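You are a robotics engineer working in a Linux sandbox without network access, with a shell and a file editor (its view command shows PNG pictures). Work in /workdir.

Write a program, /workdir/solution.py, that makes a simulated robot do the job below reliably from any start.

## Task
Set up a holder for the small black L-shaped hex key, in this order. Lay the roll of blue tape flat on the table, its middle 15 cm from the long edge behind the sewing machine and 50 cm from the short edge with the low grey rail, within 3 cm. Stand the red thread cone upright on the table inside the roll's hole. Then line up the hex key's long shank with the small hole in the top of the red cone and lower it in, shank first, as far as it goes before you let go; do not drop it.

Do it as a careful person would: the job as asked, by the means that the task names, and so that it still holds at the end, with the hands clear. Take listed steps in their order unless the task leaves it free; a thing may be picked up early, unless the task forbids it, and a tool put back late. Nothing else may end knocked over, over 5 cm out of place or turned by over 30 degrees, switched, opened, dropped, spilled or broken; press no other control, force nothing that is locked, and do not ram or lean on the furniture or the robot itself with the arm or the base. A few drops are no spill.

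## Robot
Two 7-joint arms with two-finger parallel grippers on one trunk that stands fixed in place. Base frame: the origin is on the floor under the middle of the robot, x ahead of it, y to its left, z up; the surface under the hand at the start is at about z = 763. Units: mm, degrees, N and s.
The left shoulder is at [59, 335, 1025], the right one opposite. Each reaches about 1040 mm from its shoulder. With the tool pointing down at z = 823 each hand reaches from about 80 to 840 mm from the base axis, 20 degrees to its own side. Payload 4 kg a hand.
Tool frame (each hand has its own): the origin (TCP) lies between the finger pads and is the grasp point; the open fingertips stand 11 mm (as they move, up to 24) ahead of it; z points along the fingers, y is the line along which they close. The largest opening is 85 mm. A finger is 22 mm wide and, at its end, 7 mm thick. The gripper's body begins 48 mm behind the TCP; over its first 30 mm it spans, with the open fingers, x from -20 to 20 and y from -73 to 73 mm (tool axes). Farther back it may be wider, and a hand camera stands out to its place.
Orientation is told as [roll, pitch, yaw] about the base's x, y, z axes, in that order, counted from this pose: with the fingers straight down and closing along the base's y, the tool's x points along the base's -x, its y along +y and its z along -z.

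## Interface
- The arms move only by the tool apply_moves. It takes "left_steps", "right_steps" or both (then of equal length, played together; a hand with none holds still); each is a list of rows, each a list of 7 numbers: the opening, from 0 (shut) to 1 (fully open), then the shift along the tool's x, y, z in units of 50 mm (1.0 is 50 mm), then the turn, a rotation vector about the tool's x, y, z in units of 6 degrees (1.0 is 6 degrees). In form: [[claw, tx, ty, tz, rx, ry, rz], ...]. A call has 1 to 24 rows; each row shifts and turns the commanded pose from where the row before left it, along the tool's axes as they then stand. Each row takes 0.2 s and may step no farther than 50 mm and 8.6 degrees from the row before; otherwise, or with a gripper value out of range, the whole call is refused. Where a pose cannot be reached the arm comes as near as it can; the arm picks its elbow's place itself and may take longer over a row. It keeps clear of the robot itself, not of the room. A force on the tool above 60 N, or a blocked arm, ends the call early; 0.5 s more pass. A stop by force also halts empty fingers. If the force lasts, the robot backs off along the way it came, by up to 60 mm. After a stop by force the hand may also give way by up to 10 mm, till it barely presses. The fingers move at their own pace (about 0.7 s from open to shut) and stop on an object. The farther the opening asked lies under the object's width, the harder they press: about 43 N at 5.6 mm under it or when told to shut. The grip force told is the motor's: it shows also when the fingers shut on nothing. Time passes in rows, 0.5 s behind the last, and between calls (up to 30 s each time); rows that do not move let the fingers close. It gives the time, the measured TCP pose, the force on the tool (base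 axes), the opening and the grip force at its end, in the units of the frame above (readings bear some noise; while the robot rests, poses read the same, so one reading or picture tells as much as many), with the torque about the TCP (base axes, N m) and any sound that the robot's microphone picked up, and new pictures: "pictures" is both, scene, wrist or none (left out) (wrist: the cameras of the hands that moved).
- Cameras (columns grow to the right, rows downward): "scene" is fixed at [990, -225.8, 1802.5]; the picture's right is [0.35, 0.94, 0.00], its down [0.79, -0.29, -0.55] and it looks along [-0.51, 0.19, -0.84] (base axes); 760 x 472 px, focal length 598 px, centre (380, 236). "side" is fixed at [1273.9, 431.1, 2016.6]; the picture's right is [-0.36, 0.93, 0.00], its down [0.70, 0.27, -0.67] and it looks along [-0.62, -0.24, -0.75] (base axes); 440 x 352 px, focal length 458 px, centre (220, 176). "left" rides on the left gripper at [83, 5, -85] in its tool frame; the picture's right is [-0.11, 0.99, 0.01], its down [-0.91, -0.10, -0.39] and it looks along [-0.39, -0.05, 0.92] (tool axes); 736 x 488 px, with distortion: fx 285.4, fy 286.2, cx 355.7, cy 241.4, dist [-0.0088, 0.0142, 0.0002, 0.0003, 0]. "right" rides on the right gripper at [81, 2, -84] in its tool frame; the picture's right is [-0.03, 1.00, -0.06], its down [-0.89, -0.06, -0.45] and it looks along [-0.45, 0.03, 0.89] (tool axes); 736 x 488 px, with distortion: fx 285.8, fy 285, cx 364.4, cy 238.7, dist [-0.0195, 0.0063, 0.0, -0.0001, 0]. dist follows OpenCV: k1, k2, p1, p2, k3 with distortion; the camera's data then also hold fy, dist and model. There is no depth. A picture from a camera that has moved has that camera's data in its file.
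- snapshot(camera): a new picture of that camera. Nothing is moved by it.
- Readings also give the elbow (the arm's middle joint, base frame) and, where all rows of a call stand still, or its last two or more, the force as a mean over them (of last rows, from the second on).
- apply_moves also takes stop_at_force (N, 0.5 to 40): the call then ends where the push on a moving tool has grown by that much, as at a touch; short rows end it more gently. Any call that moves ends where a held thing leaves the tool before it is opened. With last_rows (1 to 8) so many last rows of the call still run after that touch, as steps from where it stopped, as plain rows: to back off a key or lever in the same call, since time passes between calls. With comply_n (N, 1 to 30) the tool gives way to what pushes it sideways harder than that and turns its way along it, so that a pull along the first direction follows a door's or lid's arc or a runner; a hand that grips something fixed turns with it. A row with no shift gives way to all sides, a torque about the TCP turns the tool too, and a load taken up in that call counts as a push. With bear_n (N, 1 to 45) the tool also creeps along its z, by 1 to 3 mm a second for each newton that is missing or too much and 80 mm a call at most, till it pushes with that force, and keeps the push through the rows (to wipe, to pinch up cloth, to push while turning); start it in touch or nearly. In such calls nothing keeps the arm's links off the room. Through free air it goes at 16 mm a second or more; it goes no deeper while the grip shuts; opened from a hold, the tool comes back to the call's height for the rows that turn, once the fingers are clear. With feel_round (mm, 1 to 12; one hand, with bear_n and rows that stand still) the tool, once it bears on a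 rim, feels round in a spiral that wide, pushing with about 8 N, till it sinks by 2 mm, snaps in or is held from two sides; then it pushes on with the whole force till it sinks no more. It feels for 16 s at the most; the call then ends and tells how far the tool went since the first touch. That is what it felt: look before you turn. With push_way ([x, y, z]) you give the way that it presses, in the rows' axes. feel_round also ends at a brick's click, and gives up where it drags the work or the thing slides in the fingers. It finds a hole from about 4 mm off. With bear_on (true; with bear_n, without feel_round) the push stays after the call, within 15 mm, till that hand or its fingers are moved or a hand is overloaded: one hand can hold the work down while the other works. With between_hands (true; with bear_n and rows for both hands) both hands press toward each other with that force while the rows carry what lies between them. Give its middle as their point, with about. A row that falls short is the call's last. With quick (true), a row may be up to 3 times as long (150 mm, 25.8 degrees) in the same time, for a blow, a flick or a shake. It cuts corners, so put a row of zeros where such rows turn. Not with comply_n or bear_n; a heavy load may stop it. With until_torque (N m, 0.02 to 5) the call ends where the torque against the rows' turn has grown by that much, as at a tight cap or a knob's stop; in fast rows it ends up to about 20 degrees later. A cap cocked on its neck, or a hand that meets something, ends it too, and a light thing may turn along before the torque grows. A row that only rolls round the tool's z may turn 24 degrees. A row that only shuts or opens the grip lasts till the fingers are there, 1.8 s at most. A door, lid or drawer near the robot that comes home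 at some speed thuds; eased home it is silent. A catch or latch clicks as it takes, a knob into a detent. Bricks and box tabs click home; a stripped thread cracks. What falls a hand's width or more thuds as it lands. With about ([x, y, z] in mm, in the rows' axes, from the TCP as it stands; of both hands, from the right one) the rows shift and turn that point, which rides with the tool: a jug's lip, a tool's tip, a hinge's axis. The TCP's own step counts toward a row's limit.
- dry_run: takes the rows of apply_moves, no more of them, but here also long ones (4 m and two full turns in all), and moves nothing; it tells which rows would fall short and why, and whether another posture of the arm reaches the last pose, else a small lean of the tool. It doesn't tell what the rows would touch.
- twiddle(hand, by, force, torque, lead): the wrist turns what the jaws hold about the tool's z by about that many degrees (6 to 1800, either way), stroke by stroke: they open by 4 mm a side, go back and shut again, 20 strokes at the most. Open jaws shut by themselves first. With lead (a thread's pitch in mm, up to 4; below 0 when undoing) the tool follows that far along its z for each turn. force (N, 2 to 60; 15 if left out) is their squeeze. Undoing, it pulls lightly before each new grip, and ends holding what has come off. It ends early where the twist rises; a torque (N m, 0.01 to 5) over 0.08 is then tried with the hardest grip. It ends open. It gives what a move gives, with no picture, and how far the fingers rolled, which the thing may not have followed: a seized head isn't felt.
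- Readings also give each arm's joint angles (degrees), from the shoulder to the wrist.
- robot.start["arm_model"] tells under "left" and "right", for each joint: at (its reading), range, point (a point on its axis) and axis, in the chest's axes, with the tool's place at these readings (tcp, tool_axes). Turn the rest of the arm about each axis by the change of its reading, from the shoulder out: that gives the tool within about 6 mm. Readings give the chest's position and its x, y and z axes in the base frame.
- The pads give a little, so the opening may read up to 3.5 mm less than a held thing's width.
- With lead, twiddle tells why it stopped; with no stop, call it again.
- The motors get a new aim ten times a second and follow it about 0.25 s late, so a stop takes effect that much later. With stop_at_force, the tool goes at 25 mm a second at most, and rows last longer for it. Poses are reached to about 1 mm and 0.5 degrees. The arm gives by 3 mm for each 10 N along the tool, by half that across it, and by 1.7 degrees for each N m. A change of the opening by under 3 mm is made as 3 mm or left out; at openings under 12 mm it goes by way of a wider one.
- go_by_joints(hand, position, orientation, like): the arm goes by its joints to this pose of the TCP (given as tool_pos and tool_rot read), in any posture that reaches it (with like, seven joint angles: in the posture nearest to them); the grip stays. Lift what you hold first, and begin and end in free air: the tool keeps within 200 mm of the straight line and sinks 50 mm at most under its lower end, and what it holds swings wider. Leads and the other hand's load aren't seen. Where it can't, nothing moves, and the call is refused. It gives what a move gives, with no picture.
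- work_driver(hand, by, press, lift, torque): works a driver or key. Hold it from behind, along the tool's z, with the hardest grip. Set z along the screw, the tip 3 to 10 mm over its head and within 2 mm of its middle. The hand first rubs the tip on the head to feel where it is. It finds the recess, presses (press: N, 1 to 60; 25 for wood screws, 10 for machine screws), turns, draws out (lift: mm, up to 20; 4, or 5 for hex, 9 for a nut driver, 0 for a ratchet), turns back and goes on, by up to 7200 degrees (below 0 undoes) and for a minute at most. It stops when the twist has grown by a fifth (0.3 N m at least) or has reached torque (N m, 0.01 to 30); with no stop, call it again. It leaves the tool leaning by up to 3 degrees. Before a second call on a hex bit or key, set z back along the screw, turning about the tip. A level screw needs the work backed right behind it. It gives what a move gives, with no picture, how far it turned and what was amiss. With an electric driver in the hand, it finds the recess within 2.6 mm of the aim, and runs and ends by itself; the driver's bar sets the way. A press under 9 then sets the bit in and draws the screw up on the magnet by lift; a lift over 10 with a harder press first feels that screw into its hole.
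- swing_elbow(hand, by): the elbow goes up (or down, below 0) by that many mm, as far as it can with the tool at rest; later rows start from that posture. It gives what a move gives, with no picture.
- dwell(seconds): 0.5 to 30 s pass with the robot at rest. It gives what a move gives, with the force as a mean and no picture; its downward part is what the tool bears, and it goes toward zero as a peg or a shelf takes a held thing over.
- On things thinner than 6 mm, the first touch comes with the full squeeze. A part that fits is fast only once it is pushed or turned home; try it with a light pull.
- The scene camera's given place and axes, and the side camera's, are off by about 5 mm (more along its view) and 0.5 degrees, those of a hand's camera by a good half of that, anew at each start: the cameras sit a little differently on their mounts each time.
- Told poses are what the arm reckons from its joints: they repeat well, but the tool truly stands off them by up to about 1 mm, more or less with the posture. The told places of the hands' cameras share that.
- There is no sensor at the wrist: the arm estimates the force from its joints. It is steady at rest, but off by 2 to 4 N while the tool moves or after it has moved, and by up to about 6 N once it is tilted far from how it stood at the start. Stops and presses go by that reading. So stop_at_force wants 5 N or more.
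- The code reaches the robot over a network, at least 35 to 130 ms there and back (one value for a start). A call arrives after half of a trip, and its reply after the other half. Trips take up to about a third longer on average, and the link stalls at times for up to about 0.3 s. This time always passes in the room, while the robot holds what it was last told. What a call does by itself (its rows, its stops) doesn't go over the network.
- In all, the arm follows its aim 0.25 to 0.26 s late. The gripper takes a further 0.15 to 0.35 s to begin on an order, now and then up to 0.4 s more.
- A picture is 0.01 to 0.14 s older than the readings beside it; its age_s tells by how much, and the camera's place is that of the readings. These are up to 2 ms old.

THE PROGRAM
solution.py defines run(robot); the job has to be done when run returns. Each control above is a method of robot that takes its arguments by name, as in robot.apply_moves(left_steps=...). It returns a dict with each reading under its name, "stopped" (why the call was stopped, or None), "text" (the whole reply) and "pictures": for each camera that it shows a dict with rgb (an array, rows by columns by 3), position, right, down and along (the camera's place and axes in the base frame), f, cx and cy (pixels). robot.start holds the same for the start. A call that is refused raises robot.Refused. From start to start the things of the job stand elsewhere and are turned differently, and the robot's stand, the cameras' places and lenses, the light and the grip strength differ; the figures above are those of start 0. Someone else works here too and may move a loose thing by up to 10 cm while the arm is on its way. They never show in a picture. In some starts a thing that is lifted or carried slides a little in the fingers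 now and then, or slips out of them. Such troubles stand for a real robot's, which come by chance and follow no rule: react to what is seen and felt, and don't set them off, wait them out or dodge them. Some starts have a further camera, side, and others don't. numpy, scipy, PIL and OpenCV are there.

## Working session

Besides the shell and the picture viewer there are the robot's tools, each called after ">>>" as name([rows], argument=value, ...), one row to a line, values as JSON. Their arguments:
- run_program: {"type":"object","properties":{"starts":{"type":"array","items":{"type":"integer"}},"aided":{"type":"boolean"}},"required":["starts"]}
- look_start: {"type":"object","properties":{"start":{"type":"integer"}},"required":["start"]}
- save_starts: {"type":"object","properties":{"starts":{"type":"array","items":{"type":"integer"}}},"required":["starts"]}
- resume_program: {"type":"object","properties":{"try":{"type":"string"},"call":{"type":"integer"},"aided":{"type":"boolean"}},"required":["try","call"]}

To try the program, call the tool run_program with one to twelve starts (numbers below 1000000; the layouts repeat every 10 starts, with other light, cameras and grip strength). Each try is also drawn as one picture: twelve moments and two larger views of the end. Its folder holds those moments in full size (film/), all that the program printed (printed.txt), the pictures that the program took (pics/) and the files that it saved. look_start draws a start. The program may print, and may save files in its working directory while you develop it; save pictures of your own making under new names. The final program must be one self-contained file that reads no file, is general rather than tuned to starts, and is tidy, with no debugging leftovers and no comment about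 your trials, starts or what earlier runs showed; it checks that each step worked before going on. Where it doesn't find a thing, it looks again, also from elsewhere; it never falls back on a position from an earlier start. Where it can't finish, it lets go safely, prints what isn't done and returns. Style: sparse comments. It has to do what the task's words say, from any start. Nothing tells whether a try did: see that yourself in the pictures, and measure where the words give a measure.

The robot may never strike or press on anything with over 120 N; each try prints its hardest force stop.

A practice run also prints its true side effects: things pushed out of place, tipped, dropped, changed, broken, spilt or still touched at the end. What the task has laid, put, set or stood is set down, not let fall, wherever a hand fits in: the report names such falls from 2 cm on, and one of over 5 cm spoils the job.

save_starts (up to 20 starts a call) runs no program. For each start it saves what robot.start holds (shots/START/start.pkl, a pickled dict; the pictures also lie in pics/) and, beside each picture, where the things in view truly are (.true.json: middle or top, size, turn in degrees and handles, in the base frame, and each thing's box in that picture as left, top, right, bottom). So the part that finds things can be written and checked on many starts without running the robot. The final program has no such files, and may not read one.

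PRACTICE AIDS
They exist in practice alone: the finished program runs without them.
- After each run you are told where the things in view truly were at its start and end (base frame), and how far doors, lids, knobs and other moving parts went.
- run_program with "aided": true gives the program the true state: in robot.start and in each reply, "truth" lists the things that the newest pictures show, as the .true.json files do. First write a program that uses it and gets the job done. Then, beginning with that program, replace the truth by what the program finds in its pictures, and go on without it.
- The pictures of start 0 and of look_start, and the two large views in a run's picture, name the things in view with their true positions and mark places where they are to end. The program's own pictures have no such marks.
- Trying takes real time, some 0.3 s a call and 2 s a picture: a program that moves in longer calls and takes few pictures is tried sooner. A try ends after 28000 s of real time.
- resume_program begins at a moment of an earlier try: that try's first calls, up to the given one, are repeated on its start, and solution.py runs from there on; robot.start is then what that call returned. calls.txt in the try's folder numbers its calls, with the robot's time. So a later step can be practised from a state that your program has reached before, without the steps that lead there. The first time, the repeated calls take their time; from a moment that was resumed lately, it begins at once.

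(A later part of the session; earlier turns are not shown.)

```bash
cd /workdir; ls runs | tail -8; wc -l dev/p*.py; cat runs/020_start16/dev.txt | head -150
```

```text
017_start18
017_start19
018_start4
019_start1
020_start11
020_start16
020_start25
020_start4
   96 dev/p1_base.py
  185 dev/p2_view.py
  459 dev/p3_things.py
  111 dev/p4_kin.py
  204 dev/p5_arms.py
  554 dev/p6_job.py
    4 dev/pk.py
 1613 total
== survey
   #1 go_by right t 5.6 [ 322.2 -333.6 1094.6] F [1.1, 0.6, 1.0] w 85.1 0.1 q [-42. -16.  -0. 120. -34.  77.  64.] dq 1 
   #2 go_by left t 11.5 [ 349.4  264.  1094.2] F [-0.7, 0.8, 2.3] w 85.1 0.0 q [-17. -17.  -1. 119. -30.  65.  50.] dq 3 
 locate 2 roll at [336.8  19.4 764.4] size [53.] tilt 0.0  ERR [-1.2 -1.6 -1.6] true tilt 0 size 105.0
 locate 2 red cone at [450.5 154.7 810.9] size [118.] tilt 0.0  ERR [-1.5 -1.3 -3.1] true tilt 0 size 68.0
 locate 2 hex key at [ 462.1 -204.1  753.2] size [ 93.8 -34.3] tilt 90.0  ERR [ 1.1 -0.1 -2.8] true tilt 0 size 95.0
   #5 go_by right t 16.1 [ 312.3 -273.8  981.6] F [-0.9, -1.2, 1.5] w 85.1 0.2 q [  4.  -2.  -7. 121.  -0.  60.   1.] dq 8 
   #6 apply right t 18.0 [ 311.9 -274.6  799.8] F [-0.2, 0.2, 1.5] w 19.9 0.1 q [  9.  24.  -4. 140.   7.  17.  -7.]  
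   #7 apply right t 20.7 [ 311.6 -273.5  778.5] F [0.9, -0.3, 0.6] w 19.9 0.1 q [ 11.  28.  -2. 141.   7.  11.  -8.]  stopped in row 11 (right hand): the force on the tool changed by as much as was asked; the commanded pose now lies on the row's line, as far
   #8 apply right t 21.8 [ 311.6 -273.5  778.5] F [1.0, 0.2, 0.9] w 19.9 0.1 q [ 11.  28.  -2. 141.   7.  11.  -8.]  stopped in row 3 (right hand): the force on the tool changed by as much as was asked; the commanded pose now lies on the row's line, as far 
 feel short 23.1
 locate 2 roll at [337.   19.1 765.7] size [52.7] tilt 0.0  ERR [-1.  -1.9 -0.3] true tilt 0 size 105.0
table [363.4 -46.8 754. ] [100.   -2.8   0. ]
goal ERR [-3.8 -1.5 -1. ] [(array([-2.8, -1.6,  2.8]), np.float64(0.9102564102564102)), (array([0. , 2.6, 0.1]), np.float64(1.0))]
== survey
   #9 apply right t 23.9 [ 311.  -273.6  984.4] F [-0.8, 0.6, -0.2] w 19.9 0.0 q [  4.  -2.  -8. 121.  -0.  61.   1.]  
   #10 go_by right t 27.9 [ 322.1 -333.9 1095.3] F [-1.1, 0.7, -0.5] w 19.9 0.0 q [-42. -16.  -1. 120. -34.  77.  65.] dq 1 
   #11 apply right t 29.8 [ 322.1 -333.8 1095.3] F [-1.0, 0.7, -0.4] w 85.1 0.1 q [-42. -16.  -1. 120. -34.  77.  65.]  
 locate 2 roll at [336.9  19.2 765.3] size [52.8] tilt 0.0  ERR [-1.1 -1.8 -0.7] true tilt 0 size 105.0
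 locate 2 red cone at [450.4 154.9 812.6] size [118.] tilt 0.0  ERR [-1.6 -1.1 -1.4] true tilt 0 size 68.0
 locate 2 hex key at [ 461.8 -204.6  755.5] size [ 93.7 -33.9] tilt 90.0  ERR [ 0.8 -0.6 -0.5] true tilt 0 size 95.0
== lay_roll
   #14 go_by left t 34.2 [365.   53.3 983.8] F [0.5, 0.2, 0.8] w 85.1 0.0 q [41. 18. -2. 97.  0. 65. -2.] dq 2 
   #15 apply left t 35.3 [365.8  53.  903.8] F [1.4, 0.4, 0.6] w 45.2 0.1 q [ 41.  23.  -2. 106.   1.  51.  -3.]  
 locate 1 roll at [337.   21.1 765.6] size [52.5] tilt 0.0  ERR [-1.   0.1 -0.4] true tilt 0 size 105.0
   #17 apply left t 36.6 [365.2  54.5 834.1] F [0.0, -0.7, 1.5] w 45.2 0.1 q [ 41.  30.  -2. 110.   2.  39.  -3.]  
 locate 1 roll at [337.6  21.2 765.6] size [52.4] tilt 0.0  ERR [-0.4  0.2 -0.4] true tilt 0 size 105.0
   #19 apply left t 37.5 [366.   54.9 833.5] F [-0.5, -0.9, 1.5] w 45.2 0.0 q [ 41.  31.  -2. 110.   2.  39.  -3.]  
   #20 apply left t 40.0 [365.4  55.1 783.7] F [0.7, 0.0, 1.1] w 45.2 0.2 q [ 40.  37.  -2. 113.   2.  31.  -3.]  
 feel short 0.0
 close_in True roll at [338.1  21.3 765.6] size [52.3] tilt 0.0  ERR [ 0.1  0.3 -0.4] true tilt 0 size 105.0
== pick_up
   #22 apply left t 41.9 [365.8  54.6 783.7] F [0.7, 0.1, 0.2] w 16.7 20.5 q [ 40.  37.  -2. 112.   2.  31.  -3.]  
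   #23 apply left t 43.0 [365.9  54.5 801.9] F [0.0, -0.8, -1.9] w 16.7 21.3 q [ 40.  34.  -2. 112.   2.  34.  -3.]  
 hold roll at [337.5  21.7 783.7] size [52.3] tilt 0.8  ERR [ 0.5 -0.3 -1.3] true tilt 0 size 105.0 shares ['0.73'] moved [-1.   0.2  0.1] [-0.4 -0.6  0.1]
   #25 apply left t 45.3 [391.1 -13.1 801.7] F [-0.2, -0.1, 0.4] w 16.7 21.1 q [45. 40. -1. 99.  1. 40. -7.]  
== set_down
 hold roll at [363.2 -46.1 782.9] size [52.3] tilt 0.2  ERR [ 0.2 -0.1 -1.1] true tilt 1 size 105.0 shares ['0.73'] moved [ 0.3 -0.   0.4] [-0.  0. -0.]
   #27 apply left t 46.1 [391.7 -14.3 802.8] F [-0.1, 0.1, -0.1] w 16.7 20.7 q [46. 40. -1. 99.  2. 41. -8.]  
   #28 apply left t 46.9 [391.5 -13.3 803. ] F [-0.2, -0.3, 0.4] w 16.7 20.9 q [45. 40. -1. 99.  2. 41. -7.]  
   #29 apply left t 49.5 [391.4 -14.3 783.6] F [-0.8, 0.1, 2.4] w 16.7 20.6 q [ 45.  42.  -1. 100.   2.  37.  -7.]  stopped in row 11 (left hand): the force on the tool changed by as much as was asked; the commanded pose now lies on the row's line, as far 
 feel short 9.1
   #30 apply left t 51.3 [391.5 -14.4 783.5] F [-0.8, -0.1, 1.9] w 44.8 0.1 q [ 45.  42.  -1. 100.   2.  37.  -7.]  
   #31 apply left t 52.7 [390.5 -13.5 828.9] F [-0.3, -0.5, -0.9] w 44.8 0.0 q [45. 37. -2. 99.  1. 44. -7.]  
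== survey
   #32 apply left t 54.4 [388.7 -12.7 984.2] F [-0.1, 0.3, -1.1] w 44.8 0.1 q [44. 25. -2. 86.  1. 68. -7.]  
   #33 go_by left t 58.0 [ 349.3  263.9 1094.4] F [-0.5, 1.2, 1.0] w 44.8 0.0 q [-15. -17.  -0. 119. -30.  65.  49.] dq 1 
   #34 apply left t 59.8 [ 349.4  263.8 1094.4] F [-0.5, 1.1, 1.0] w 84.7 0.1 q [-15. -17.  -0. 119. -29.  65.  49.]  
 locate 2 roll at [363.1 -49.6 765.5] size [52.8] tilt 0.0  ERR [-0.9 -1.6 -0.5] true tilt 0 size 105.0
 locate 2 red cone at [450.4 154.8 812.6] size [118.] tilt 0.0  ERR [-1.6 -1.2 -1.4] true tilt 0 size 68.0
 locate 2 hex key at [ 461.8 -204.7  755.5] size [ 93.7 -33.9] tilt 90.0  ERR [ 0.8 -0.7 -0.5] true tilt 0 size 95.0
== stand_cone
   #37 go_by left t 64.0 [450.5 154.2 983.7] F [-0.3, 0.2, 0.5] w 84.7 0.0 q [24. 20. -1. 94.  0. 66. -4.] dq 1 
   #38 apply left t 65.3 [449.7 155.3 978.8] F [0.3, -0.3, 1.3] w 72.0 0.2 q [23. 20. -1. 95.  0. 65. -4.]  
 locate 1 red cone at [451.  155.6 813.1] size [118.] tilt 0.0  ERR [-1.  -0.4 -0.9] true tilt 0 size 68.0
   #40 apply left t 66.8 [451.3 155.9 908.9] F [-0.6, -0.4, 1.5] w 72.0 0.0 q [ 23.  25.  -1. 102.   0.  53.  -4.]  
 locate 1 red cone at [499.2 209.4 813.3] size [118.] tilt 0.0  ERR [-0.8 -0.6 -0.7] true tilt 0 size 68.0
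 close_in False red cone at [499.2 209.4 813.3] size [118.] tilt 0.0  ERR [-0.8 -0.6 -0.7] true tilt 0 size 68.0
   #42 apply left t 68.5 [451.4 155.7 984.2] F [-0.2, 0.3, -0.5] w 72.0 0.1 q [23. 20. -1. 94.  0. 66. -4.]  
   #43 go_by left t 69.7 [499.4 209.7 984.1] F [0.4, -1.1, -1.1] w 72.0 0.0 q [16. 23.  1. 89. -0. 68.  5.] dq 1 
   #44 apply left t 70.5 [499.2 209.3 979.3] F [0.8, -0.5, 0.4] w 72.0 0.2 q [16. 23.  1. 90. -0. 67.  5.]  
 locate 1 red cone at [499.4 209.5 813.1] size [118.] tilt 0.0  ERR [-0.6 -0.5 -0.9] true tilt 0 size 68.0
   #46 apply left t 71.8 [498.8 209.7 908.1] F [0.3, -0.7, 1.7] w 72.0 0.0 q [15. 28.  0. 97. -0. 55.  5.]  
 locate 1 red cone at [499.4 209.8 813.1] size [118.] tilt 0.0  ERR [-0.6 -0.2 -0.9] true tilt 0 size 68.0
   #48 apply left t 72.8 [499.7 210.  907.8] F [0.1, -0.6, 1.7] w 72.0 0.1 q [15. 28.  0. 97. -0. 55.  5.]  
   #49 apply left t 75.3 [499.5 209.9 858.6] F [0.2, -0.7, 1.8] w 72.0 0.0 q [ 15.  32.   0. 100.  -0.  48.   5.]  
 feel short 0.0
 close_in True red cone at [500.3 209.9 813.3] size [118.3] tilt 0.0  ERR [ 0.3 -0.1 -0.7] true tilt 0 size 68.0
== pick_up
   #51 apply left t 77.2 [499.7 209.6 859.2] F [0.3, -0.8, 1.5] w 46.7 20.6 q [ 15.  32.   0. 100.  -0.  48.   5.]  
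   #52 apply left t 78.8 [500.1 209.5 897.1] F [-0.5, 0.9, -1.4] w 46.7 20.6 q [15. 29.  0. 98. -0. 54.  5.]  
 hold red cone at [500.9 208.6 852.7] size [118.3] tilt 0.9  ERR [ 0.9 -0.4  0.7] true tilt 0 size 68.0 shares ['0.70'] moved [-0.4  1.1 -1.5] [-0.1 -0.9  0.3]
   #54 apply left t 84.3 [365.5 -38.5 894.1] F [-0.1, 1.3, -1.8] w 46.7 20.2 q [ 49.  31.  -2.  94.   2.  54. -32.]  
   #55 apply left t 85.3 [361.5 -47.6 895.3] F [0.1, 1.0, -1.3] w 46.7 20.7 q [ 50.  32.  -2.  93.   2.  55. -33.]  
== set_down
 hold red cone at [362.7 -48.3 850.5] size [118.3] tilt 0.2  ERR [ 0.7 -0.3  0.5] true tilt 1 size 68.0 shares ['0.80'] moved [ 0.  -0.   0.5] [-0.1  0.2 -0. ]
 roll_in roll at [363.3 -48.2 765.4] size [52.4] tilt 0.0  ERR [-0.7 -0.2 -0.6] true tilt 0 size 105.0
   #57 apply left t 86.2 [362.5 -47.3 895.9] F [-0.4, 0.6, -1.9] w 46.7 20.7 q [ 50.  32.  -2.  92.   2.  55. -33.]  
   #58 apply left t 87.0 [361.2 -47.8 895.7] F [-0.3, 0.4, -1.9] w 46.7 20.5 q [ 51.  31.  -2.  93.   2.  54. -34.]  
   #59 apply left t 91.0 [362.5 -47.9 859.6] F [0.7, 0.5, 1.3] w 46.7 20.8 q [ 50.  35.  -2.  95.   2.  50. -33.]  stopped in row 17 (left hand): the force on the tool changed by as much as was asked; the commanded pose now lies on the row's line, as far 
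 feel short 11.9
   #60 apply left t 92.8 [362.5 -47.9 859.6] F [0.2, 0.4, 1.4] w 72.4 0.0 q [ 50.  35.  -2.  95.   2.  50. -33.]  
   #61 apply left t 94.2 [361.2 -47.6 904.2] F [-0.1, -1.0, -0.4] w 72.4 0.0 q [ 50.  31.  -2.  92.   2.  56. -33.]  
== survey
   #62 apply left t 95.5 [360.7 -47.1 984.2] F [-0.2, -0.8, 0.8] w 72.4 0.0 q [ 50.  26.  -3.  84.   2.  69. -33.]  
   #63 go_by left t 100.3 [ 349.2  264.1 1094.7] F [0.2, 0.8, 0.0] w 72.4 0.1 q [-15. -17.   0. 119. -29.  65.  49.] dq 1 
   #64 apply left t 101.9 [ 349.2  264.  1094.6] F [0.3, 0.7, 0.0] w 85.1 0.0 q [-15. -17.   0. 119. -29.  65.  49.]  
 locate 2 roll at [363.2 -50.  765.4] size [52.6] tilt 0.0  ERR [-0.8 -2.  -0.6] true tilt 0 size 105.0
 locate 2 red cone at [362.5 -50.  812.8] size [118.] tilt 0.0  ERR [-0.5 -2.  -1.2] true tilt 0 size 68.0
 locate 2 hex key at [ 461.8 -204.7  755.5] size [ 93.6 -33.9] tilt 90.0  ERR [ 0.8 -0.7 -0.5] true tilt 0 size 95.0
== insert_key
   #67 go_by left t 124.0 [ 427.8 -232.4  984.2] F [1.3, 0.6, 0.4] w 85.1 0.0 q [  57.   60.    4.   20.   -4.  100. -156.] dq 4 
   #68 apply left t 125.7 [ 427.1 -232.   900.2] F [1.7, -0.8, -0.2] w 0.0 17.1 q [  57.   58.    1.   38.   -1.   84. -157.]  
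 locate 1 hex key at [ 462.7 -204.   755.5] size [ 93.  -34.7] tilt 90.0  ERR [ 1.7 -0.  -0.5] true tilt 0 size 95.0
 edge 2.9 ERR 0.4 key U 316 footing 212.0 askew -147.0
   #70 apply left t 127.0 [ 429.5 -231.1  830.6] F [-0.1, 0.5, 0.2] w 0.0 17.0 q [  57.   61.    2.   44.   -2.   74. -157.]  
 locate 1 hex key at [ 462.4 -203.1  755.5] size [ 92.5 -35.1] tilt 90.0  ERR [ 1.4  0.9 -0.5] true tilt 0 size 95.0
 edge 2.9 ERR 0.4 key U 317 footing 211.6 askew -147.0
   #72 apply left t 128.0 [ 427.8 -230.7  829.8] F [0.1, 0.2, 0.4] w 0.0 16.3 q [  57.   61.    1.   45.   -1.   74. -156.]  
   #73 apply left t 128.9 [ 427.9 -230.6  794. ] F [0.1, -0.2, 1.4] w 0.0 16.9 q [  57.   63.    2.   47.   -2.   70. -156.]  
   #74 apply left t 132.3 [ 428.1 -231.2  782. ] F [-0.5, -0.2, 2.3] w 0.0 11.0 q [  57.   64.    2.   48.   -2.   68. -156.]  stopped in row 14 (left hand): the force on the tool changed by as much as was asked; the commanded pose now lies on the row's line, as far 
 feel short 9.4
 close_in True hex key at [ 461.5 -202.4  756.8] size [ 91.9 -35.1] tilt 90.0  ERR [0.5 1.6 0.8] true tilt 0 size 95.0
== slide_key
   #76 apply left t 138.1 [ 297.7 -165.   778.8] F [6.0, 0.5, 9.0] w 0.0 17.0 q [ 51.  52. -24.  84.  25.  49. -65.]  
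   #77 apply left t 139.8 [ 253.3 -166.2  778.7] F [6.5, 1.1, 8.5] w 0.0 17.0 q [ 51.  52. -30.  87.  31.  50. -46.]  
   #79 apply left t 141.6 [ 250.2 -165.6  884.6] F [0.8, 0.6, 0.0] w 0.0 17.4 q [ 50.  43. -34.  81.  25.  63. -41.]  
 locate 1 hex key NONE
!! SETBACK the hex key is no longer where it was
== recover
== survey
   #81 apply left t 143.1 [ 251.8 -164.4  983.4] F [-0.4, 0.4, -1.8] w 0.0 17.3 q [ 48.  38. -37.  72.  22.  77. -38.]  
   #82 go_by left t 148.2 [ 349.6  264.1 1094.8] F [-0.1, -1.3, 1.0] w 0.0 17.2 q [-15. -17.  -0. 119. -29.  65.  49.] dq 1 
   #83 apply left t 150.2 [ 349.7  264.  1094.7] F [-0.2, -1.3, 1.0] w 85.1 0.0 q [-15. -17.  -0. 119. -29.  65.  49.]  
 locate 2 roll at [363.2 -50.1 765.5] size [52.6] tilt 0.0  ERR [-0.8 -2.1 -0.5] true tilt 0 size 105.0
 locate 2 red cone at [362.6 -50.  812.8] size [118.] tilt 0.0  ERR [-0.4 -2.  -1.2] true tilt 0 size 68.0
 locate 2 hex key at [ 458.9 -200.1  755.5] size [ 93.7 -34.3] tilt 90.0  ERR [-0.1 -1.1 -0.5] true tilt 0 size 95.0
== insert_key
   #86 go_by right t 171.4 [ 427.6 -230.6  984.3] F [-1.3, 0.3, -0.1] w 85.1 0.1 q [ -24.   21.  -52.  102. -162.  -66. -108.] dq 3 
   #87 apply right t 173.0 [ 426.9 -230.6  900.4] F [-1.0, 0.0, 0.6] w 0.0 17.1 q [ -18.   28.  -46.  111. -155.  -52. -115.]  
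 locate 1 hex key at [ 458.4 -198.3  755.5] size [ 92.7 -34.7] tilt 90.0  ERR [-0.6  0.7 -0.5] true tilt 0 size 95.0
 edge 2.9 ERR 0.3 key U 318 footing 210.4 askew -152.3
   #89 apply right t 174.3 [ 427.7 -228.8  830.2] F [-1.9, 0.0, 1.4] w 0.0 16.9 q [ -13.   35.  -40.  115. -147.  -42. -122.]  
 locate 1 hex key at [ 457.9 -197.9  755.5] size [ 92.2 -35.1] tilt 90.0  ERR [-1.1  1.1 -0.5] true tilt 0 size 95.0
 edge 2.9 ERR 0.3 key U 319 footing 209.9 askew -152.3
   #91 apply right t 175.2 [ 425.5 -228.8  828.9] F [-1.2, -1.1, 1.2] w 0.0 16.7 q [ -13.   35.  -40.  116. -146.  -41. -123.]  
   #92 apply right t 176.2 [ 426.6 -227.7  795.7] F [0.1, 0.3, 1.5] w 0.0 17.2 q [  -9.   38.  -35.  117. -142.  -36. -126.]  
   #93 apply right t 179.5 [ 427.1 -227.8  781.1] F [-1.1, 0.5, 1.4] w 0.0 11.1 q [  -8.   40.  -33.  118. -140.  -34. -127.]  stopped in row 14 (right hand): the force on the tool changed by as much as was asked; the commanded pose now lies on the row's line, as far
 feel short 8.5
 close_in True hex key at [ 458.1 -196.6  755.9] size [ 90.9 -35.1] tilt 90.0  ERR [-0.9  2.4 -0.1] true tilt 0 size 95.0
== slide_key
   #95 apply right t 185.0 [ 316.  -208.6  778.3] F [5.7, -0.8, 7.9] w 0.0 17.2 q [ -13.   43.  -55.  136. -111.  -37.  -49.]  
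   #96 apply right t 188.8 [ 253.8 -148.3  778.4] F [2.4, -4.3, 7.1] w 0.0 16.9 q [  -1.   50.  -66.  138. -106.  -46.   12.]  
   #98 apply right t 190.4 [ 253.4 -146.8  886.1] F [0.5, 0.4, 0.4] w 0.0 16.9 q [ -16.   40.  -88.  130. -132.  -59.   33.]  
 locate 1 hex key NONE
!! SETBACK the hex key is no longer where it was
== recover
== survey
   #100 apply right t 191.9 [ 253.7 -147.5  983.7] F [-0.3, 0.0, -0.8] w 0.0 17.2 q [ -28.   36. -105.  119. -145.  -75.   43.]  
   #101 go_by right t 200.7 [ 321.7 -333.7 1095. ] F [1.1, 0.7, 0.3] w 0.0 16.8 q [-44. -16.  -2. 120. -35.  78.  66.] dq 3 
   #102 apply right t 202.8 [ 321.8 -333.7 1094.9] F [1.1, 0.7, 0.3] w 85.1 0.0 q [-44. -16.  -2. 120. -35.  78.  66.]  
 locate 2 roll at [363.3 -49.8 765.6] size [52.5] tilt 0.0  ERR [-0.7 -1.8 -0.4] true tilt 0 size 105.0
 locate 2 red cone at [362.6 -49.5 812.9] size [118.] tilt 0.0  ERR [-0.4 -1.5 -1.1] true tilt 0 size 68.0
 locate 2 hex key at [ 446.6 -191.3  755.5] size [ 93.5 -34.5] tilt 90.0  ERR [ 0.6 -0.3 -0.5] true tilt 0 size 95.0
== insert_key
   #105 go_by right t 223.8 [ 424.9 -229.5  984.4] F [-1.8, 1.2, 0.2] w 85.1 0.0 q [ -25.   21.  -53.  102. -162.  -66.  -92.] dq 2 
   #106 apply right t 225.5 [ 424.1 -229.2  899.8] F [1.1, 0.9, 1.1] w 0.0 13.4 q [ -19.   28.  -47.  111. -154.  -52. -100.]  
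 locate 1 hex key at [ 445.4 -190.   755.5] size [ 92.8 -34.8] tilt 90.0  ERR [-0.6  1.  -0.5] true tilt 0 size 95.0
 edge 2.9 ERR 0.4 key U 318 footing 207.7 askew -168.3
   #108 apply right t 227.0 [ 422.8 -228.2  830.8] F [0.2, 0.0, 0.4] w 0.0 13.0 q [ -13.   35.  -41.  116. -146.  -42. -108.]  
```

```bash
cd /workdir; cat dev/p6_job.py
```

```text
# ---------------------------------------------------------------- the job

@dataclass
class Errand:
    grasps: object  # thing -> costs and poses of the hand
    endings: object  # thing, grasp -> lists of poses for the last part of its way
    lift: float


class Job:
    def __init__(self, robot):
        readings = dict(robot.start)
        self.robot = robot
        self.arms = [Arm(robot, side, readings) for side in ("right", "left")]
        self.table = None
        self.things = {}
        self.clutter = np.zeros((0, 3))
        self.rests = {}
        self.take_key = Errand(self.edge_grasps, self.into_cone, Key.LIFT)
        self.key_to_edge = Errand(self.corner_presses, self.to_edge, 0)
        self.takeable = {}
        self.key_let_go = False
        self.undone = list(STEPS)

    @property
    def goal(self):
        return self.table.point(GOAL_FROM_RAIL_EDGE, GOAL_FROM_BACK_EDGE)

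    def other(self, arm):
        return self.arms[arm is self.arms[0]]

    def space(self, arm, without=None, other_joints=None):
        other = self.other(arm)
        obstacles = [self.clutter] + [thing.points for kind, thing in self.things.items() if kind is not without]
        return Space(self.table, np.concatenate(obstacles), arm.chain, other.chain,
                     other.joints if other_joints is None else other_joints)

    # ---- getting about

    def aloft(self, pose):
        return backed(pose, max(self.table.z + TRAVEL_HEIGHT - pose[0][2], 0) / max(-pose[1][2, 2], 0.5))

    def rise(self, arm):
        pose, space = arm.pose, self.space(arm)
        missing = self.table.z + TRAVEL_HEIGHT - pose[0][2]
        if missing < 10:
            return
        homeward = unit(level(arm.chain.shoulder - pose[0]))
        ends = [shifted(pose, missing * (UP + share * homeward)) for share in (0, 0.5, 1)]
        if pose[1][2, 2] < -0.5:
            ends.insert(0, self.aloft(pose))
        arm.move(next((end for end in ends if space.track(arm.joints, line(pose, end), 1.0) is not None), ends[0]))

    def travel(self, arm, pose, joints):
        if abs(arm.joints - joints).max() < 5 and apart(arm.pose, pose) < 5:
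            return
        self.rise(arm)
        arm.move_joints(pose, joints)

    def viewpoint(self, arm, target, places, other_joints=None):
        """A pose and posture to look at a target from the first of the places that can be had, or nearer home."""
        space = self.space(arm, other_joints=other_joints)
        for pull, place in product(range(0, 500, 40), places):
            pose = arm.looking(place + pull * unit(level(arm.chain.shoulder - place)), target)
            if space.hand_gaps([pose], FULL_OPENING)[0] > AMPLE_GAP - 1:
                for joints in arm.chain.postures(pose, SWINGS[:3]):
                    if space.track(joints, [pose], 12.0) is not None:
                        return pose, joints
        return None

    def look_at(self, arm, target, places):
        viewpoint = self.viewpoint(arm, target, places)
        if not viewpoint:
            return []
        self.travel(arm, *viewpoint)
        return [arm.look()]

    def park(self, arm):
        if arm not in self.rests:
            along, aim = (200, 300) if arm.side == "right" else (820, 720)
            rest = self.viewpoint(arm, self.table.point(aim, 130), [self.table.point(along, 160, 450)])
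            self.rests[arm] = rest or (arm.pose, arm.joints)
        self.travel(arm, *self.rests[arm])
        if arm.opening < FULL_OPENING:
            arm.grip(FULL_OPENING)

    # ---- looking

    def find_table(self):
        fixed = [View(picture, weight=0.05) for name, picture in self.robot.start["pictures"].items()
                 if name in ("scene", "side")]
        views = [arm.first_view for arm in self.arms] + fixed
        for tilt in (25, 20, -60, 0):
            self.table = locate_table(views, locate_roll(views, ROUGH_TABLE_Z, 20))
            if self.table:
                break
            for arm in self.arms:
                arm.follow(line(arm.pose, (arm.pose[0] + 20 * UP, spin([0, tilt, 0]) @ arm.pose[1])))
                views.append(arm.look())
        else:
            raise Setback("the table's edges or the roll are not in sight")
        views = self.survey()
        self.touch_table()
        self.table = locate_table(views, self.locate(Roll, views)) or self.table

    def touch_table(self):
        """Takes the table's height from a light touch on a free spot."""
        for spot, arm in product(self.free_spots(self.table.point(300, 150)), self.arms):
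            pose = backed((spot, downward(unit(level(spot - arm.chain.shoulder)), 0)), tip_reach(Key.OPENING))
            for joints in arm.chain.postures(self.aloft(pose)):
                if self.space(arm).track(joints, line(self.aloft(pose), pose)) is not None:
                    self.travel(arm, self.aloft(pose), joints)
                    arm.opening = Key.OPENING
                    arm.move(backed(pose, 25))
                    if arm.feel(backed(pose, -20), 2.5):
                        self.table.corner[2] += arm.pose[0][2] - pose[0][2]
                    return

    def locate(self, kind, views, near=None):
        if kind is Roll:
            thing = locate_roll(views, self.table.z, 0.5, self.table)
        elif kind is Cone:
            thing = locate_cone(views, self.table, self.things.get(Roll))
        else:
            thing = locate_key(views, self.table, near)
        self.things.pop(kind, None)
        if thing:
            self.things[kind] = thing
        return thing

    def survey(self):
        for arm in sorted(self.arms, key=lambda arm: -arm.pose[0][2]):
            self.park(arm)
        views = [arm.look() for arm in self.arms]
        for kind in (Roll, Cone, Key):
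            self.locate(kind, views)
        self.clutter = locate_clutter(views, self.table, self.things.values())
        return views

    def find(self, kind):
        """The thing as last seen, or as found by a closer look at each part of the table."""
        for along, inward in product((400, 620, 180, 840), (130, 330)):
            if kind in self.things:
                break
            arm, target = self.arms[along > 500], self.table.point(along, inward)
            self.park(self.other(arm))
            views = self.look_at(arm, target, [self.table.point(along, min(inward + 60, 300), 360)])
            if views:
                self.locate(kind, views)
        if kind not in self.things:
            raise Setback(f"the {kind.NAME} is nowhere to be seen")
        return self.things[kind]

    # ---- taking and putting

    def plan(self, thing, errand):
        """An arm, a grasp and the posture over it from which the errand can be run."""
        options = []
        for arm in self.arms:
            space = self.space(arm, type(thing), self.rests[self.other(arm)][1])
            for cost, grasp in errand.grasps(thing):
                if arm.chain.postures(grasp, SWINGS[:5]):
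                    gap = space.hand_gaps([backed(grasp, back) for back in (0, 30, 60, 100)], thing.OPENING).min()
                    outward = level(grasp[0] - arm.chain.shoulder)
                    cost += 0.1 * angle(level(grasp[1][:, 0]), outward) + 0.05 * norm(outward) + 2 * crowding(gap)
                    if gap > LEAST_GAP:
                        options.append((cost, arm, space, grasp))
        for _, arm, space, grasp in sorted(options, key=lambda option: option[0])[:150]:
            entry, lifted, load = self.aloft(grasp), shifted(grasp, UP * errand.lift), thing.carried(grasp, NOWHERE)
            postures = [(joints, space.track(joints, route([entry, grasp, lifted])))
                        for joints in arm.chain.postures(entry, SWINGS)]
            postures = [pair for pair in postures if pair[1] is not None]
            for way, ending in islice(space.ways(lifted, load, errand.endings(thing, grasp)), 8 if postures else 0):
                for joints, at_lift in postures:
                    if space.track(at_lift, way + route(ending)) is not None:
                        return arm, grasp, joints
        return None

    def close_in(self, arm, kind, errand, grasp):
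        """Brings the open fingers round the thing; False if it turns out to lie elsewhere."""
        arm.opening = kind.OPENING if errand.lift else 0.0
        for back in (120, 50):
            arm.move(backed(grasp, back))
            planned, grasp = grasp, nearest(errand.grasps(self.look_again(arm, kind)), grasp)
            if apart(grasp, planned) > 15:
                return False
        seen = self.things[kind]
        arm.move(backed(grasp, 48))
        if errand.lift:
            short = arm.feel(grasp, 5)
        else:
            arm.move(backed(grasp, 15))
            short = arm.feel(backed(grasp, -8), 1.5, 13) - 8
            seen = replace(seen, origin=seen.origin + UP * short)
        if abs(short) > 5:
            raise Setback(f"the fingers did not get round the {kind.NAME}")
        thing, shares = seen.refined([arm.look()], (3, 3, 0.01), (0.01, 0.01, 2), 1.0, reaches=(6, 4, 2))
        self.things[kind] = thing
        return shares[0] > 0.35 and apart(thing.pose_like(seen, arm.pose), arm.pose) < 6

    def look_again(self, arm, kind):
        view = arm.look()
        thing = self.locate(kind, [view], arm.pose[0])
        if not thing:
            raise Setback(f"the {kind.NAME} is no longer where it was")
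        if kind is Key:
            self.edge_in(view, thing.origin)
        return thing

    def edge_in(self, view, near):
        edge = locate_edge(view, self.table, near)
        if edge is not None:
            self.table.edge = edge

    def reach_for(self, kind, *errands):
        """Brings a hand's open fingers round a thing, for the first of the errands that is feasible."""
        for _ in range(6):
            for errand in errands:
                plan = self.plan(self.things[kind], errand)
                if plan:
                    break
            else:
                raise Setback(f"there is no way to take the {kind.NAME} where it is")
            arm, grasp, joints = plan
            self.park(self.other(arm))
            self.travel(arm, self.aloft(grasp), joints)
            if self.close_in(arm, kind, errand, grasp):
                return arm, errand
        raise Setback(f"the {kind.NAME} does not stay in place")

    def pick_up(self, arm, kind):
        arm.grip(0.0)
        arm.hold(self.things.pop(kind))
        arm.move(shifted(arm.pose, UP * kind.LIFT), step=8)
        self.check_hold(arm, [arm.look()])

    def fetch(self, kind, *endings):
        """Picks a thing up for the first of the endings that is feasible, and returns the arm and these."""
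        arm, errand = self.reach_for(kind, *(Errand(kind.grasps, each, kind.LIFT) for each in endings))
        self.pick_up(arm, kind)
        return arm, errand.endings

    def check_hold(self, arm, views):
        """Measures how the thing sits in the fingers now."""
        name = arm.load.NAME
        if not arm.loaded:
            raise Setback(f"the {name} is not in the fingers")
        held, shares = arm.held.in_hand(views, arm.pose)
        if shares[0] < 0.35:
            raise Setback(f"the {name} does not sit in the fingers as it should")
        arm.hold(held)

    def choose_way(self, arm, thing, endings):
        space, load = self.space(arm, type(thing)), thing.carried(arm.pose, NOWHERE)
        for slack in (8.0, 2.0):
            for way, ending in islice(space.ways(arm.pose, load, endings(thing, arm.pose)), 30):
                if space.track(arm.joints, way + route(ending), slack) is not None:
                    return way, ending
        raise Setback(f"there is no way to move the {thing.NAME}")

    def carry(self, arm, endings):
        """Carries what is held to the beginning of an ending, and returns that ending."""
        way, ending = self.choose_way(arm, arm.held, endings)
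        arm.move(*way, step=20)
        return ending

    def set_down(self, arm, spot_in):
        """Lowers what is held onto the table, at the spot that spot_in finds in the hand's view."""
        lift = arm.load.LIFT
        for _ in range(6):
            view = arm.look()
            self.check_hold(arm, [view])
            above = arm.held.set_at(spot_in(view) + UP * lift).pose_like(arm.held, arm.pose)
            settled = apart(arm.pose, above) < 4
            arm.move(above, step=10)
            if settled:
                arm.move(above)
                if 0 < arm.feel(shifted(above, -UP * (lift + 10)), 2.5, 18) < 18:
                    return self.leave(arm)
                arm.move(above, step=10)
        raise Setback(f"the {arm.load.NAME} does not come down on the table")

    def leave(self, arm):
        arm.let_go(arm.load.OPENING)
        arm.move(backed(arm.pose, 45), step=12)

    def onto(self, spots, thing, pose):
        for spot, turn in product(spots, (0, 25, -25, 50, -50, 80, -80, 115, -115, 150, -150, 180)):
            down = thing.set_at(spot, turn).pose_like(thing, pose)
            yield [shifted(down, UP * thing.LIFT), down]

    def free_spots(self, near, without=None):
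        """A few spots of the table with room around them, near a point and the goal but out of the holder's way."""
        spots = self.table.point(*np.mgrid[110:900:20, 110:380:20]).reshape(-1, 3)
        others = [self.clutter, self.goal + 60 * spokes(UP, 12)]
        others += [thing.points for kind, thing in self.things.items() if kind is not without]
        room = cKDTree(np.concatenate(others)[:, :2]).query(spots[:, :2])[0]
        costs = norm(spots - self.table.under(near)) + 0.7 * norm(spots - self.goal) + 10 * np.maximum(120 - room, 0)
        for _ in range(3):
            spot = spots[costs.argmin()]
            costs[norm(spots - spot) < 100] = np.inf
            yield spot

    def aside(self, thing, pose):
        return self.onto(self.free_spots(pose[0], type(thing)), thing, pose)

    def put_aside(self, arm):
        ending = self.carry(arm, self.aside)
        spot = self.table.under(arm.load.carried(NOWHERE, ending[-1]).foot)
        self.set_down(arm, lambda view: spot)

    def move_aside(self, kind):
        self.put_aside(self.fetch(kind, self.aside)[0])

    def recover(self):
        """Puts down whatever is still held."""
        for arm in self.arms:
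            with suppress(Setback):
                if arm.loaded:
                    self.park(self.other(arm))
                    views = [each.look() for each in self.arms]
                    for kind, thing in list(self.things.items()):
                        self.things[kind] = self.locate(kind, views) or thing
                    self.carry(arm, self.aside)
            with suppress(Setback):
                if arm.loaded:
                    arm.feel(shifted(arm.pose, UP * (self.table.z - arm.pose[0][2])), 3)
            with suppress(Setback):
                if arm.load:
                    self.leave(arm)

    # ---- the three steps

    def lay_roll(self):
        radius = self.things[Roll].radius
        spots = self.goal + np.concatenate([offset * spokes(UP, 16) for offset in (0, 5, 10, 15)])
        others = {kind: thing.points for kind, thing in self.things.items() if kind is not Roll}
        gaps = {kind: cKDTree(points[:, :2]).query(spots[:, :2])[0] - radius
                for kind, points in {**others, None: self.clutter}.items()}
        best = (norm(spots - self.goal) + 2 * np.maximum(16 - np.min(list(gaps.values()), 0), 0)).argmin()
        if Key in gaps and gaps[Key][best] < AMPLE_GAP:
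            return self.slide_key(*self.reach_for(Key, self.free_key(self.things[Key].foot)))
        if Cone in gaps and gaps[Cone][best] < LEAST_GAP + 3:
            return self.move_aside(Cone)
        endings = partial(self.onto, [spots[best]])
        arm, _ = self.fetch(Roll, endings)
        self.carry(arm, endings)
        self.set_down(arm, lambda view: spots[best])

    def roll_in(self, view):
        roll, shares = self.things[Roll].refined([view], (5, 5, 0.01), size=0.5, reaches=(8, 5, 3, 2))
        if shares[0] < 0.35:
            raise Setback("the roll is no longer where it was")
        self.things[Roll] = roll
        return roll.origin

    def stand_cone(self):
        if not self.things[Cone].upright:
            return self.move_aside(Cone)
        into_roll = partial(self.onto, [self.things[Roll].origin])
        arm, endings = self.fetch(Cone, into_roll, self.aside)
        if endings is not into_roll:
            return self.put_aside(arm)
        self.carry(arm, endings)
        self.set_down(arm, self.roll_in)

    def edge_grasps(self, key):
        """Grasps of the key's short arm, if enough of it juts over the back edge."""
        outward, askew = -key.arm @ self.table.inward, abs(key.shank @ self.table.inward)
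        footing = self.table.local(key.origin)[1] - self.table.edge
        clear = (footing + 3.5 + 17 * askew) / max(outward, 0.01)
        return key.arm_grasps(max(clear, 20)) if outward > 0.9 and clear < 25 else []

    def corner_presses(self, key):
        return key.corner_presses() if self.table.local(key.origin)[1] > self.table.edge + 12 else []

    def at_edge(self, key, along, short=0.0):
        """The key with its short arm jutting over the back edge, or that far short of it."""
        corner = self.table.point(along, self.table.edge + key.FOOTING + short, key.origin[2] - self.table.z)
        return replace(key, origin=corner, axes=spin(UP * turn_between(key.arm, -self.table.inward)) @ key.axes)

    def can_take(self, key, along):
        case = (key.size[1] > 0, along)
        if case not in self.takeable:
            self.takeable[case] = bool(self.plan(self.at_edge(key, along), self.take_key))
        return self.takeable[case]

    def edge_places(self, key):
        """Places along the back edge, the nearest first, from which the key could be taken into the cone."""
        here = self.table.local(key.origin)[0]
        return (along for along in sorted(range(120, 900, 20), key=lambda along: abs(along - here))
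                if all(self.can_take(key, along + error) for error in (0, 20, -20)))

    def to_edge(self, key, pose):
        for along in islice(self.edge_places(key), 4):
            yield [self.at_edge(key, along, short).pose_like(key, pose) for short in (30, 0)]

    def into_open(self, near, key, pose):
        """Endings that leave the key on a free spot, turned as far as may be the way it is to lie at the edge."""
        turn = turn_between(key.arm, -self.table.inward)
        for spot, share in product(self.free_spots(near, Key), (1, 0.6, 0.3, 0)):
            end = key.set_at(spot, share * turn).pose_like(key, pose)
            if apart(end, pose) > 20:
                yield [end, end]

    def free_key(self, near):
        return Errand(lambda key: self.corner_presses(key) + key.shank_presses(), partial(self.into_open, near), 0)

    def slide_key(self, arm, errand):
        """Slides the key along under the fingertips; the last stretch to the edge goes by a fresh look."""
        key, start = self.things[Key], arm.pose
        way, _ = self.choose_way(arm, key, errand.endings)
        arm.move(start, start, *way, step=14, bear_n=SLIDE_FORCE)
        if errand is self.key_to_edge:
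            view = arm.look()
            key, shares = key.carried(start, arm.pose).refined([view], (3, 3, 0.01), (0.01, 0.01, 4), reaches=(8, 5, 2))
            if shares[0] > 0.35:
                self.edge_in(view, key.origin)
                end = self.at_edge(key, self.table.local(key.origin)[0]).pose_like(key, arm.pose)
                arm.move(end, step=5, bear_n=SLIDE_FORCE)
        arm.move(backed(arm.pose, 8), backed(arm.pose, 110))
        self.look_again(arm, Key)

    def key_pose(self, key, pose, way, depth):
        """The hand's pose with the key's tip that deep in the cone and its short arm pointing that way."""
        corner = self.things[Cone].top + UP * (key.size[0] - depth) + way * np.clip(depth / 25, 0, 2.5)
        return key.hung_at(corner, way).pose_like(key, pose)

    def into_cone(self, key, pose):
        """Endings that turn the key shank down beside the cone, bring it over the hole and lower it."""
        cone, flat = self.things[Cone], key.set_at(key.foot)
        beside = self.table.along * np.sign((key.origin - cone.origin) @ self.table.along)
        for turn in sorted(range(-180, 180, 12), key=lambda t: angle(spin(UP * t) @ flat.shank, beside) + 0.1 * abs(t)):
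            place = self.table.local(cone.origin + 200 * spin(UP * turn) @ flat.shank)
            low = key.set_at(self.table.point(*np.maximum(place[:2], 100), key.LIFT), turn)
            over, inside = (self.key_pose(key, pose, low.arm, depth) for depth in (-25, key.size[0] - 30))
            start = low.pose_like(key, pose)
            yield [start, (level(start[0]) + UP * over[0][2], over[1]), over, inside]

    def cone_in(self, views):
        cone, shares = self.things[Cone].refined(views, (8, 8, 0.01), 0.3, 0.3, reaches=(12, 8, 5, 3, 2))
        if max(shares) < 0.4:
            raise Setback("the cone is no longer where it was")
        self.things[Cone] = cone

    def second_watcher(self, arm, poses):
        """Brings the other hand's camera to where it sees the hole, clear of the arm at the end of the poses."""
        helper, top, ahead = self.other(arm), self.things[Cone].top, unit(level(poses[-1][1][:, 2]))
        places = [top + 200 * spin(UP * turn) @ ahead + 240 * UP for turn in (0, 30, -30, 60, -60)]
        joints = (arm.chain.track(arm.joints, poses, 0.0) or [arm.joints])[-1]
        viewpoint = self.viewpoint(helper, top + 20 * UP, places, joints)
        if not viewpoint:
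            return []
        self.travel(helper, *viewpoint)
        self.cone_in([helper.look()])
        return [helper]

    def lower_key(self, arm, watchers):
        """Lines the shank up with the hole and lowers it; True once the short arm rests on the rim."""
        length = arm.load.size[0]
        for depth in (-12, 25, length - 15):
            for _ in range(4):
                views = [watcher.look() for watcher in watchers]
                self.check_hold(arm, views)
                key = arm.held
                if depth < 0:
                    self.cone_in(views)
                way, now = unit(level(key.arm)), (self.things[Cone].top - key.tip)[2]
                lined_up = self.key_pose(key, arm.pose, way, now)
                if apart(arm.pose, lined_up) < 3:
                    break
                if arm.feel(lined_up, 4):
                    return False
            if arm.feel(self.key_pose(key, arm.pose, way, depth), 5 if now > 0 else 3):
                return False
        return 0 < arm.feel(self.key_pose(arm.held, arm.pose, way, length + 5), 1.2, 10) < 13

    def fetch_key(self):
        """The key is too thin to be pinched off the table, so it is slid to the edge and taken there."""
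        self.takeable.clear()
        for _ in range(6):
            along = next(self.edge_places(self.things[Key]), GOAL_FROM_RAIL_EDGE)
            arm, errand = self.reach_for(Key, self.take_key, self.key_to_edge, self.free_key(self.table.point(along, 0)))
            if errand is self.take_key:
                self.pick_up(arm, Key)
                return arm
            self.slide_key(arm, errand)
        raise Setback("the key does not come to lie at the table's edge")

    def insert_key(self):
        arm = self.fetch_key()
        _, upended, over, _ = self.carry(arm, self.into_cone)
        watchers = [arm, *self.second_watcher(arm, route([arm.pose, upended, over]))]
        arm.move(upended, over, step=15)
        try:
            for _ in range(3):
                if self.lower_key(arm, watchers):
                    return self.release_key(arm)
                arm.move((level(arm.pose[0]) + UP * over[0][2], arm.pose[1]), step=8)
            raise Setback("the key does not go all the way into the cone")
        except Setback:
            arm.follow(line(arm.pose, (level(arm.pose[0]) + UP * over[0][2], arm.pose[1]), 8))
            raise

    def release_key(self, arm):
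        way = arm.held.arm
        arm.let_go(14.0)
        self.key_let_go = True
        free = shifted(arm.pose, 2.5 * UP)
        arm.move(free, shifted(backed(free, 12), 6 * way), shifted(backed(free, 50), 15 * way), step=5)

    def key_is_seated(self):
        cone, views = self.things[Cone], []
        for arm, side in zip(self.arms, (-1, 1)):
            views += self.look_at(arm, cone.top, [cone.top + side * 90 * self.table.along + 240 * UP])
            self.park(arm)
        return bool(views) and key_on_rim(views, cone)

    def next_step(self):
        """Looks at the table and does the first step that is not done."""
        if not self.table:
            self.find_table()
        self.survey()
        self.undone = list(STEPS)
        roll = self.find(Roll)
        if norm(level(roll.origin - self.goal)) > 23:
            cone = self.things.get(Cone)
            return self.move_aside(Cone) if cone and roll.surrounds(cone) else self.lay_roll()
        self.undone.pop(0)
        cone = self.find(Cone)
        if not (cone.upright and roll.surrounds(cone)):
            return self.stand_cone()
        self.undone.pop(0)
        if not (self.key_let_go and self.key_is_seated()):
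            self.find(Key)
            return self.insert_key()
        self.undone.pop(0)


def run(robot):
    job = Job(robot)
    for _ in range(MOST_ROUNDS):
        try:
            job.next_step()
        except Setback as setback:
            print(f"Setback: {setback}")
            job.recover()
        if not job.undone:
            print("The holder is set up, with the key in it.")
            return
    for arm in job.arms if job.table else []:
        with suppress(Setback):
            job.park(arm)
    print("Not done: " + "; ".join(job.undone))
```

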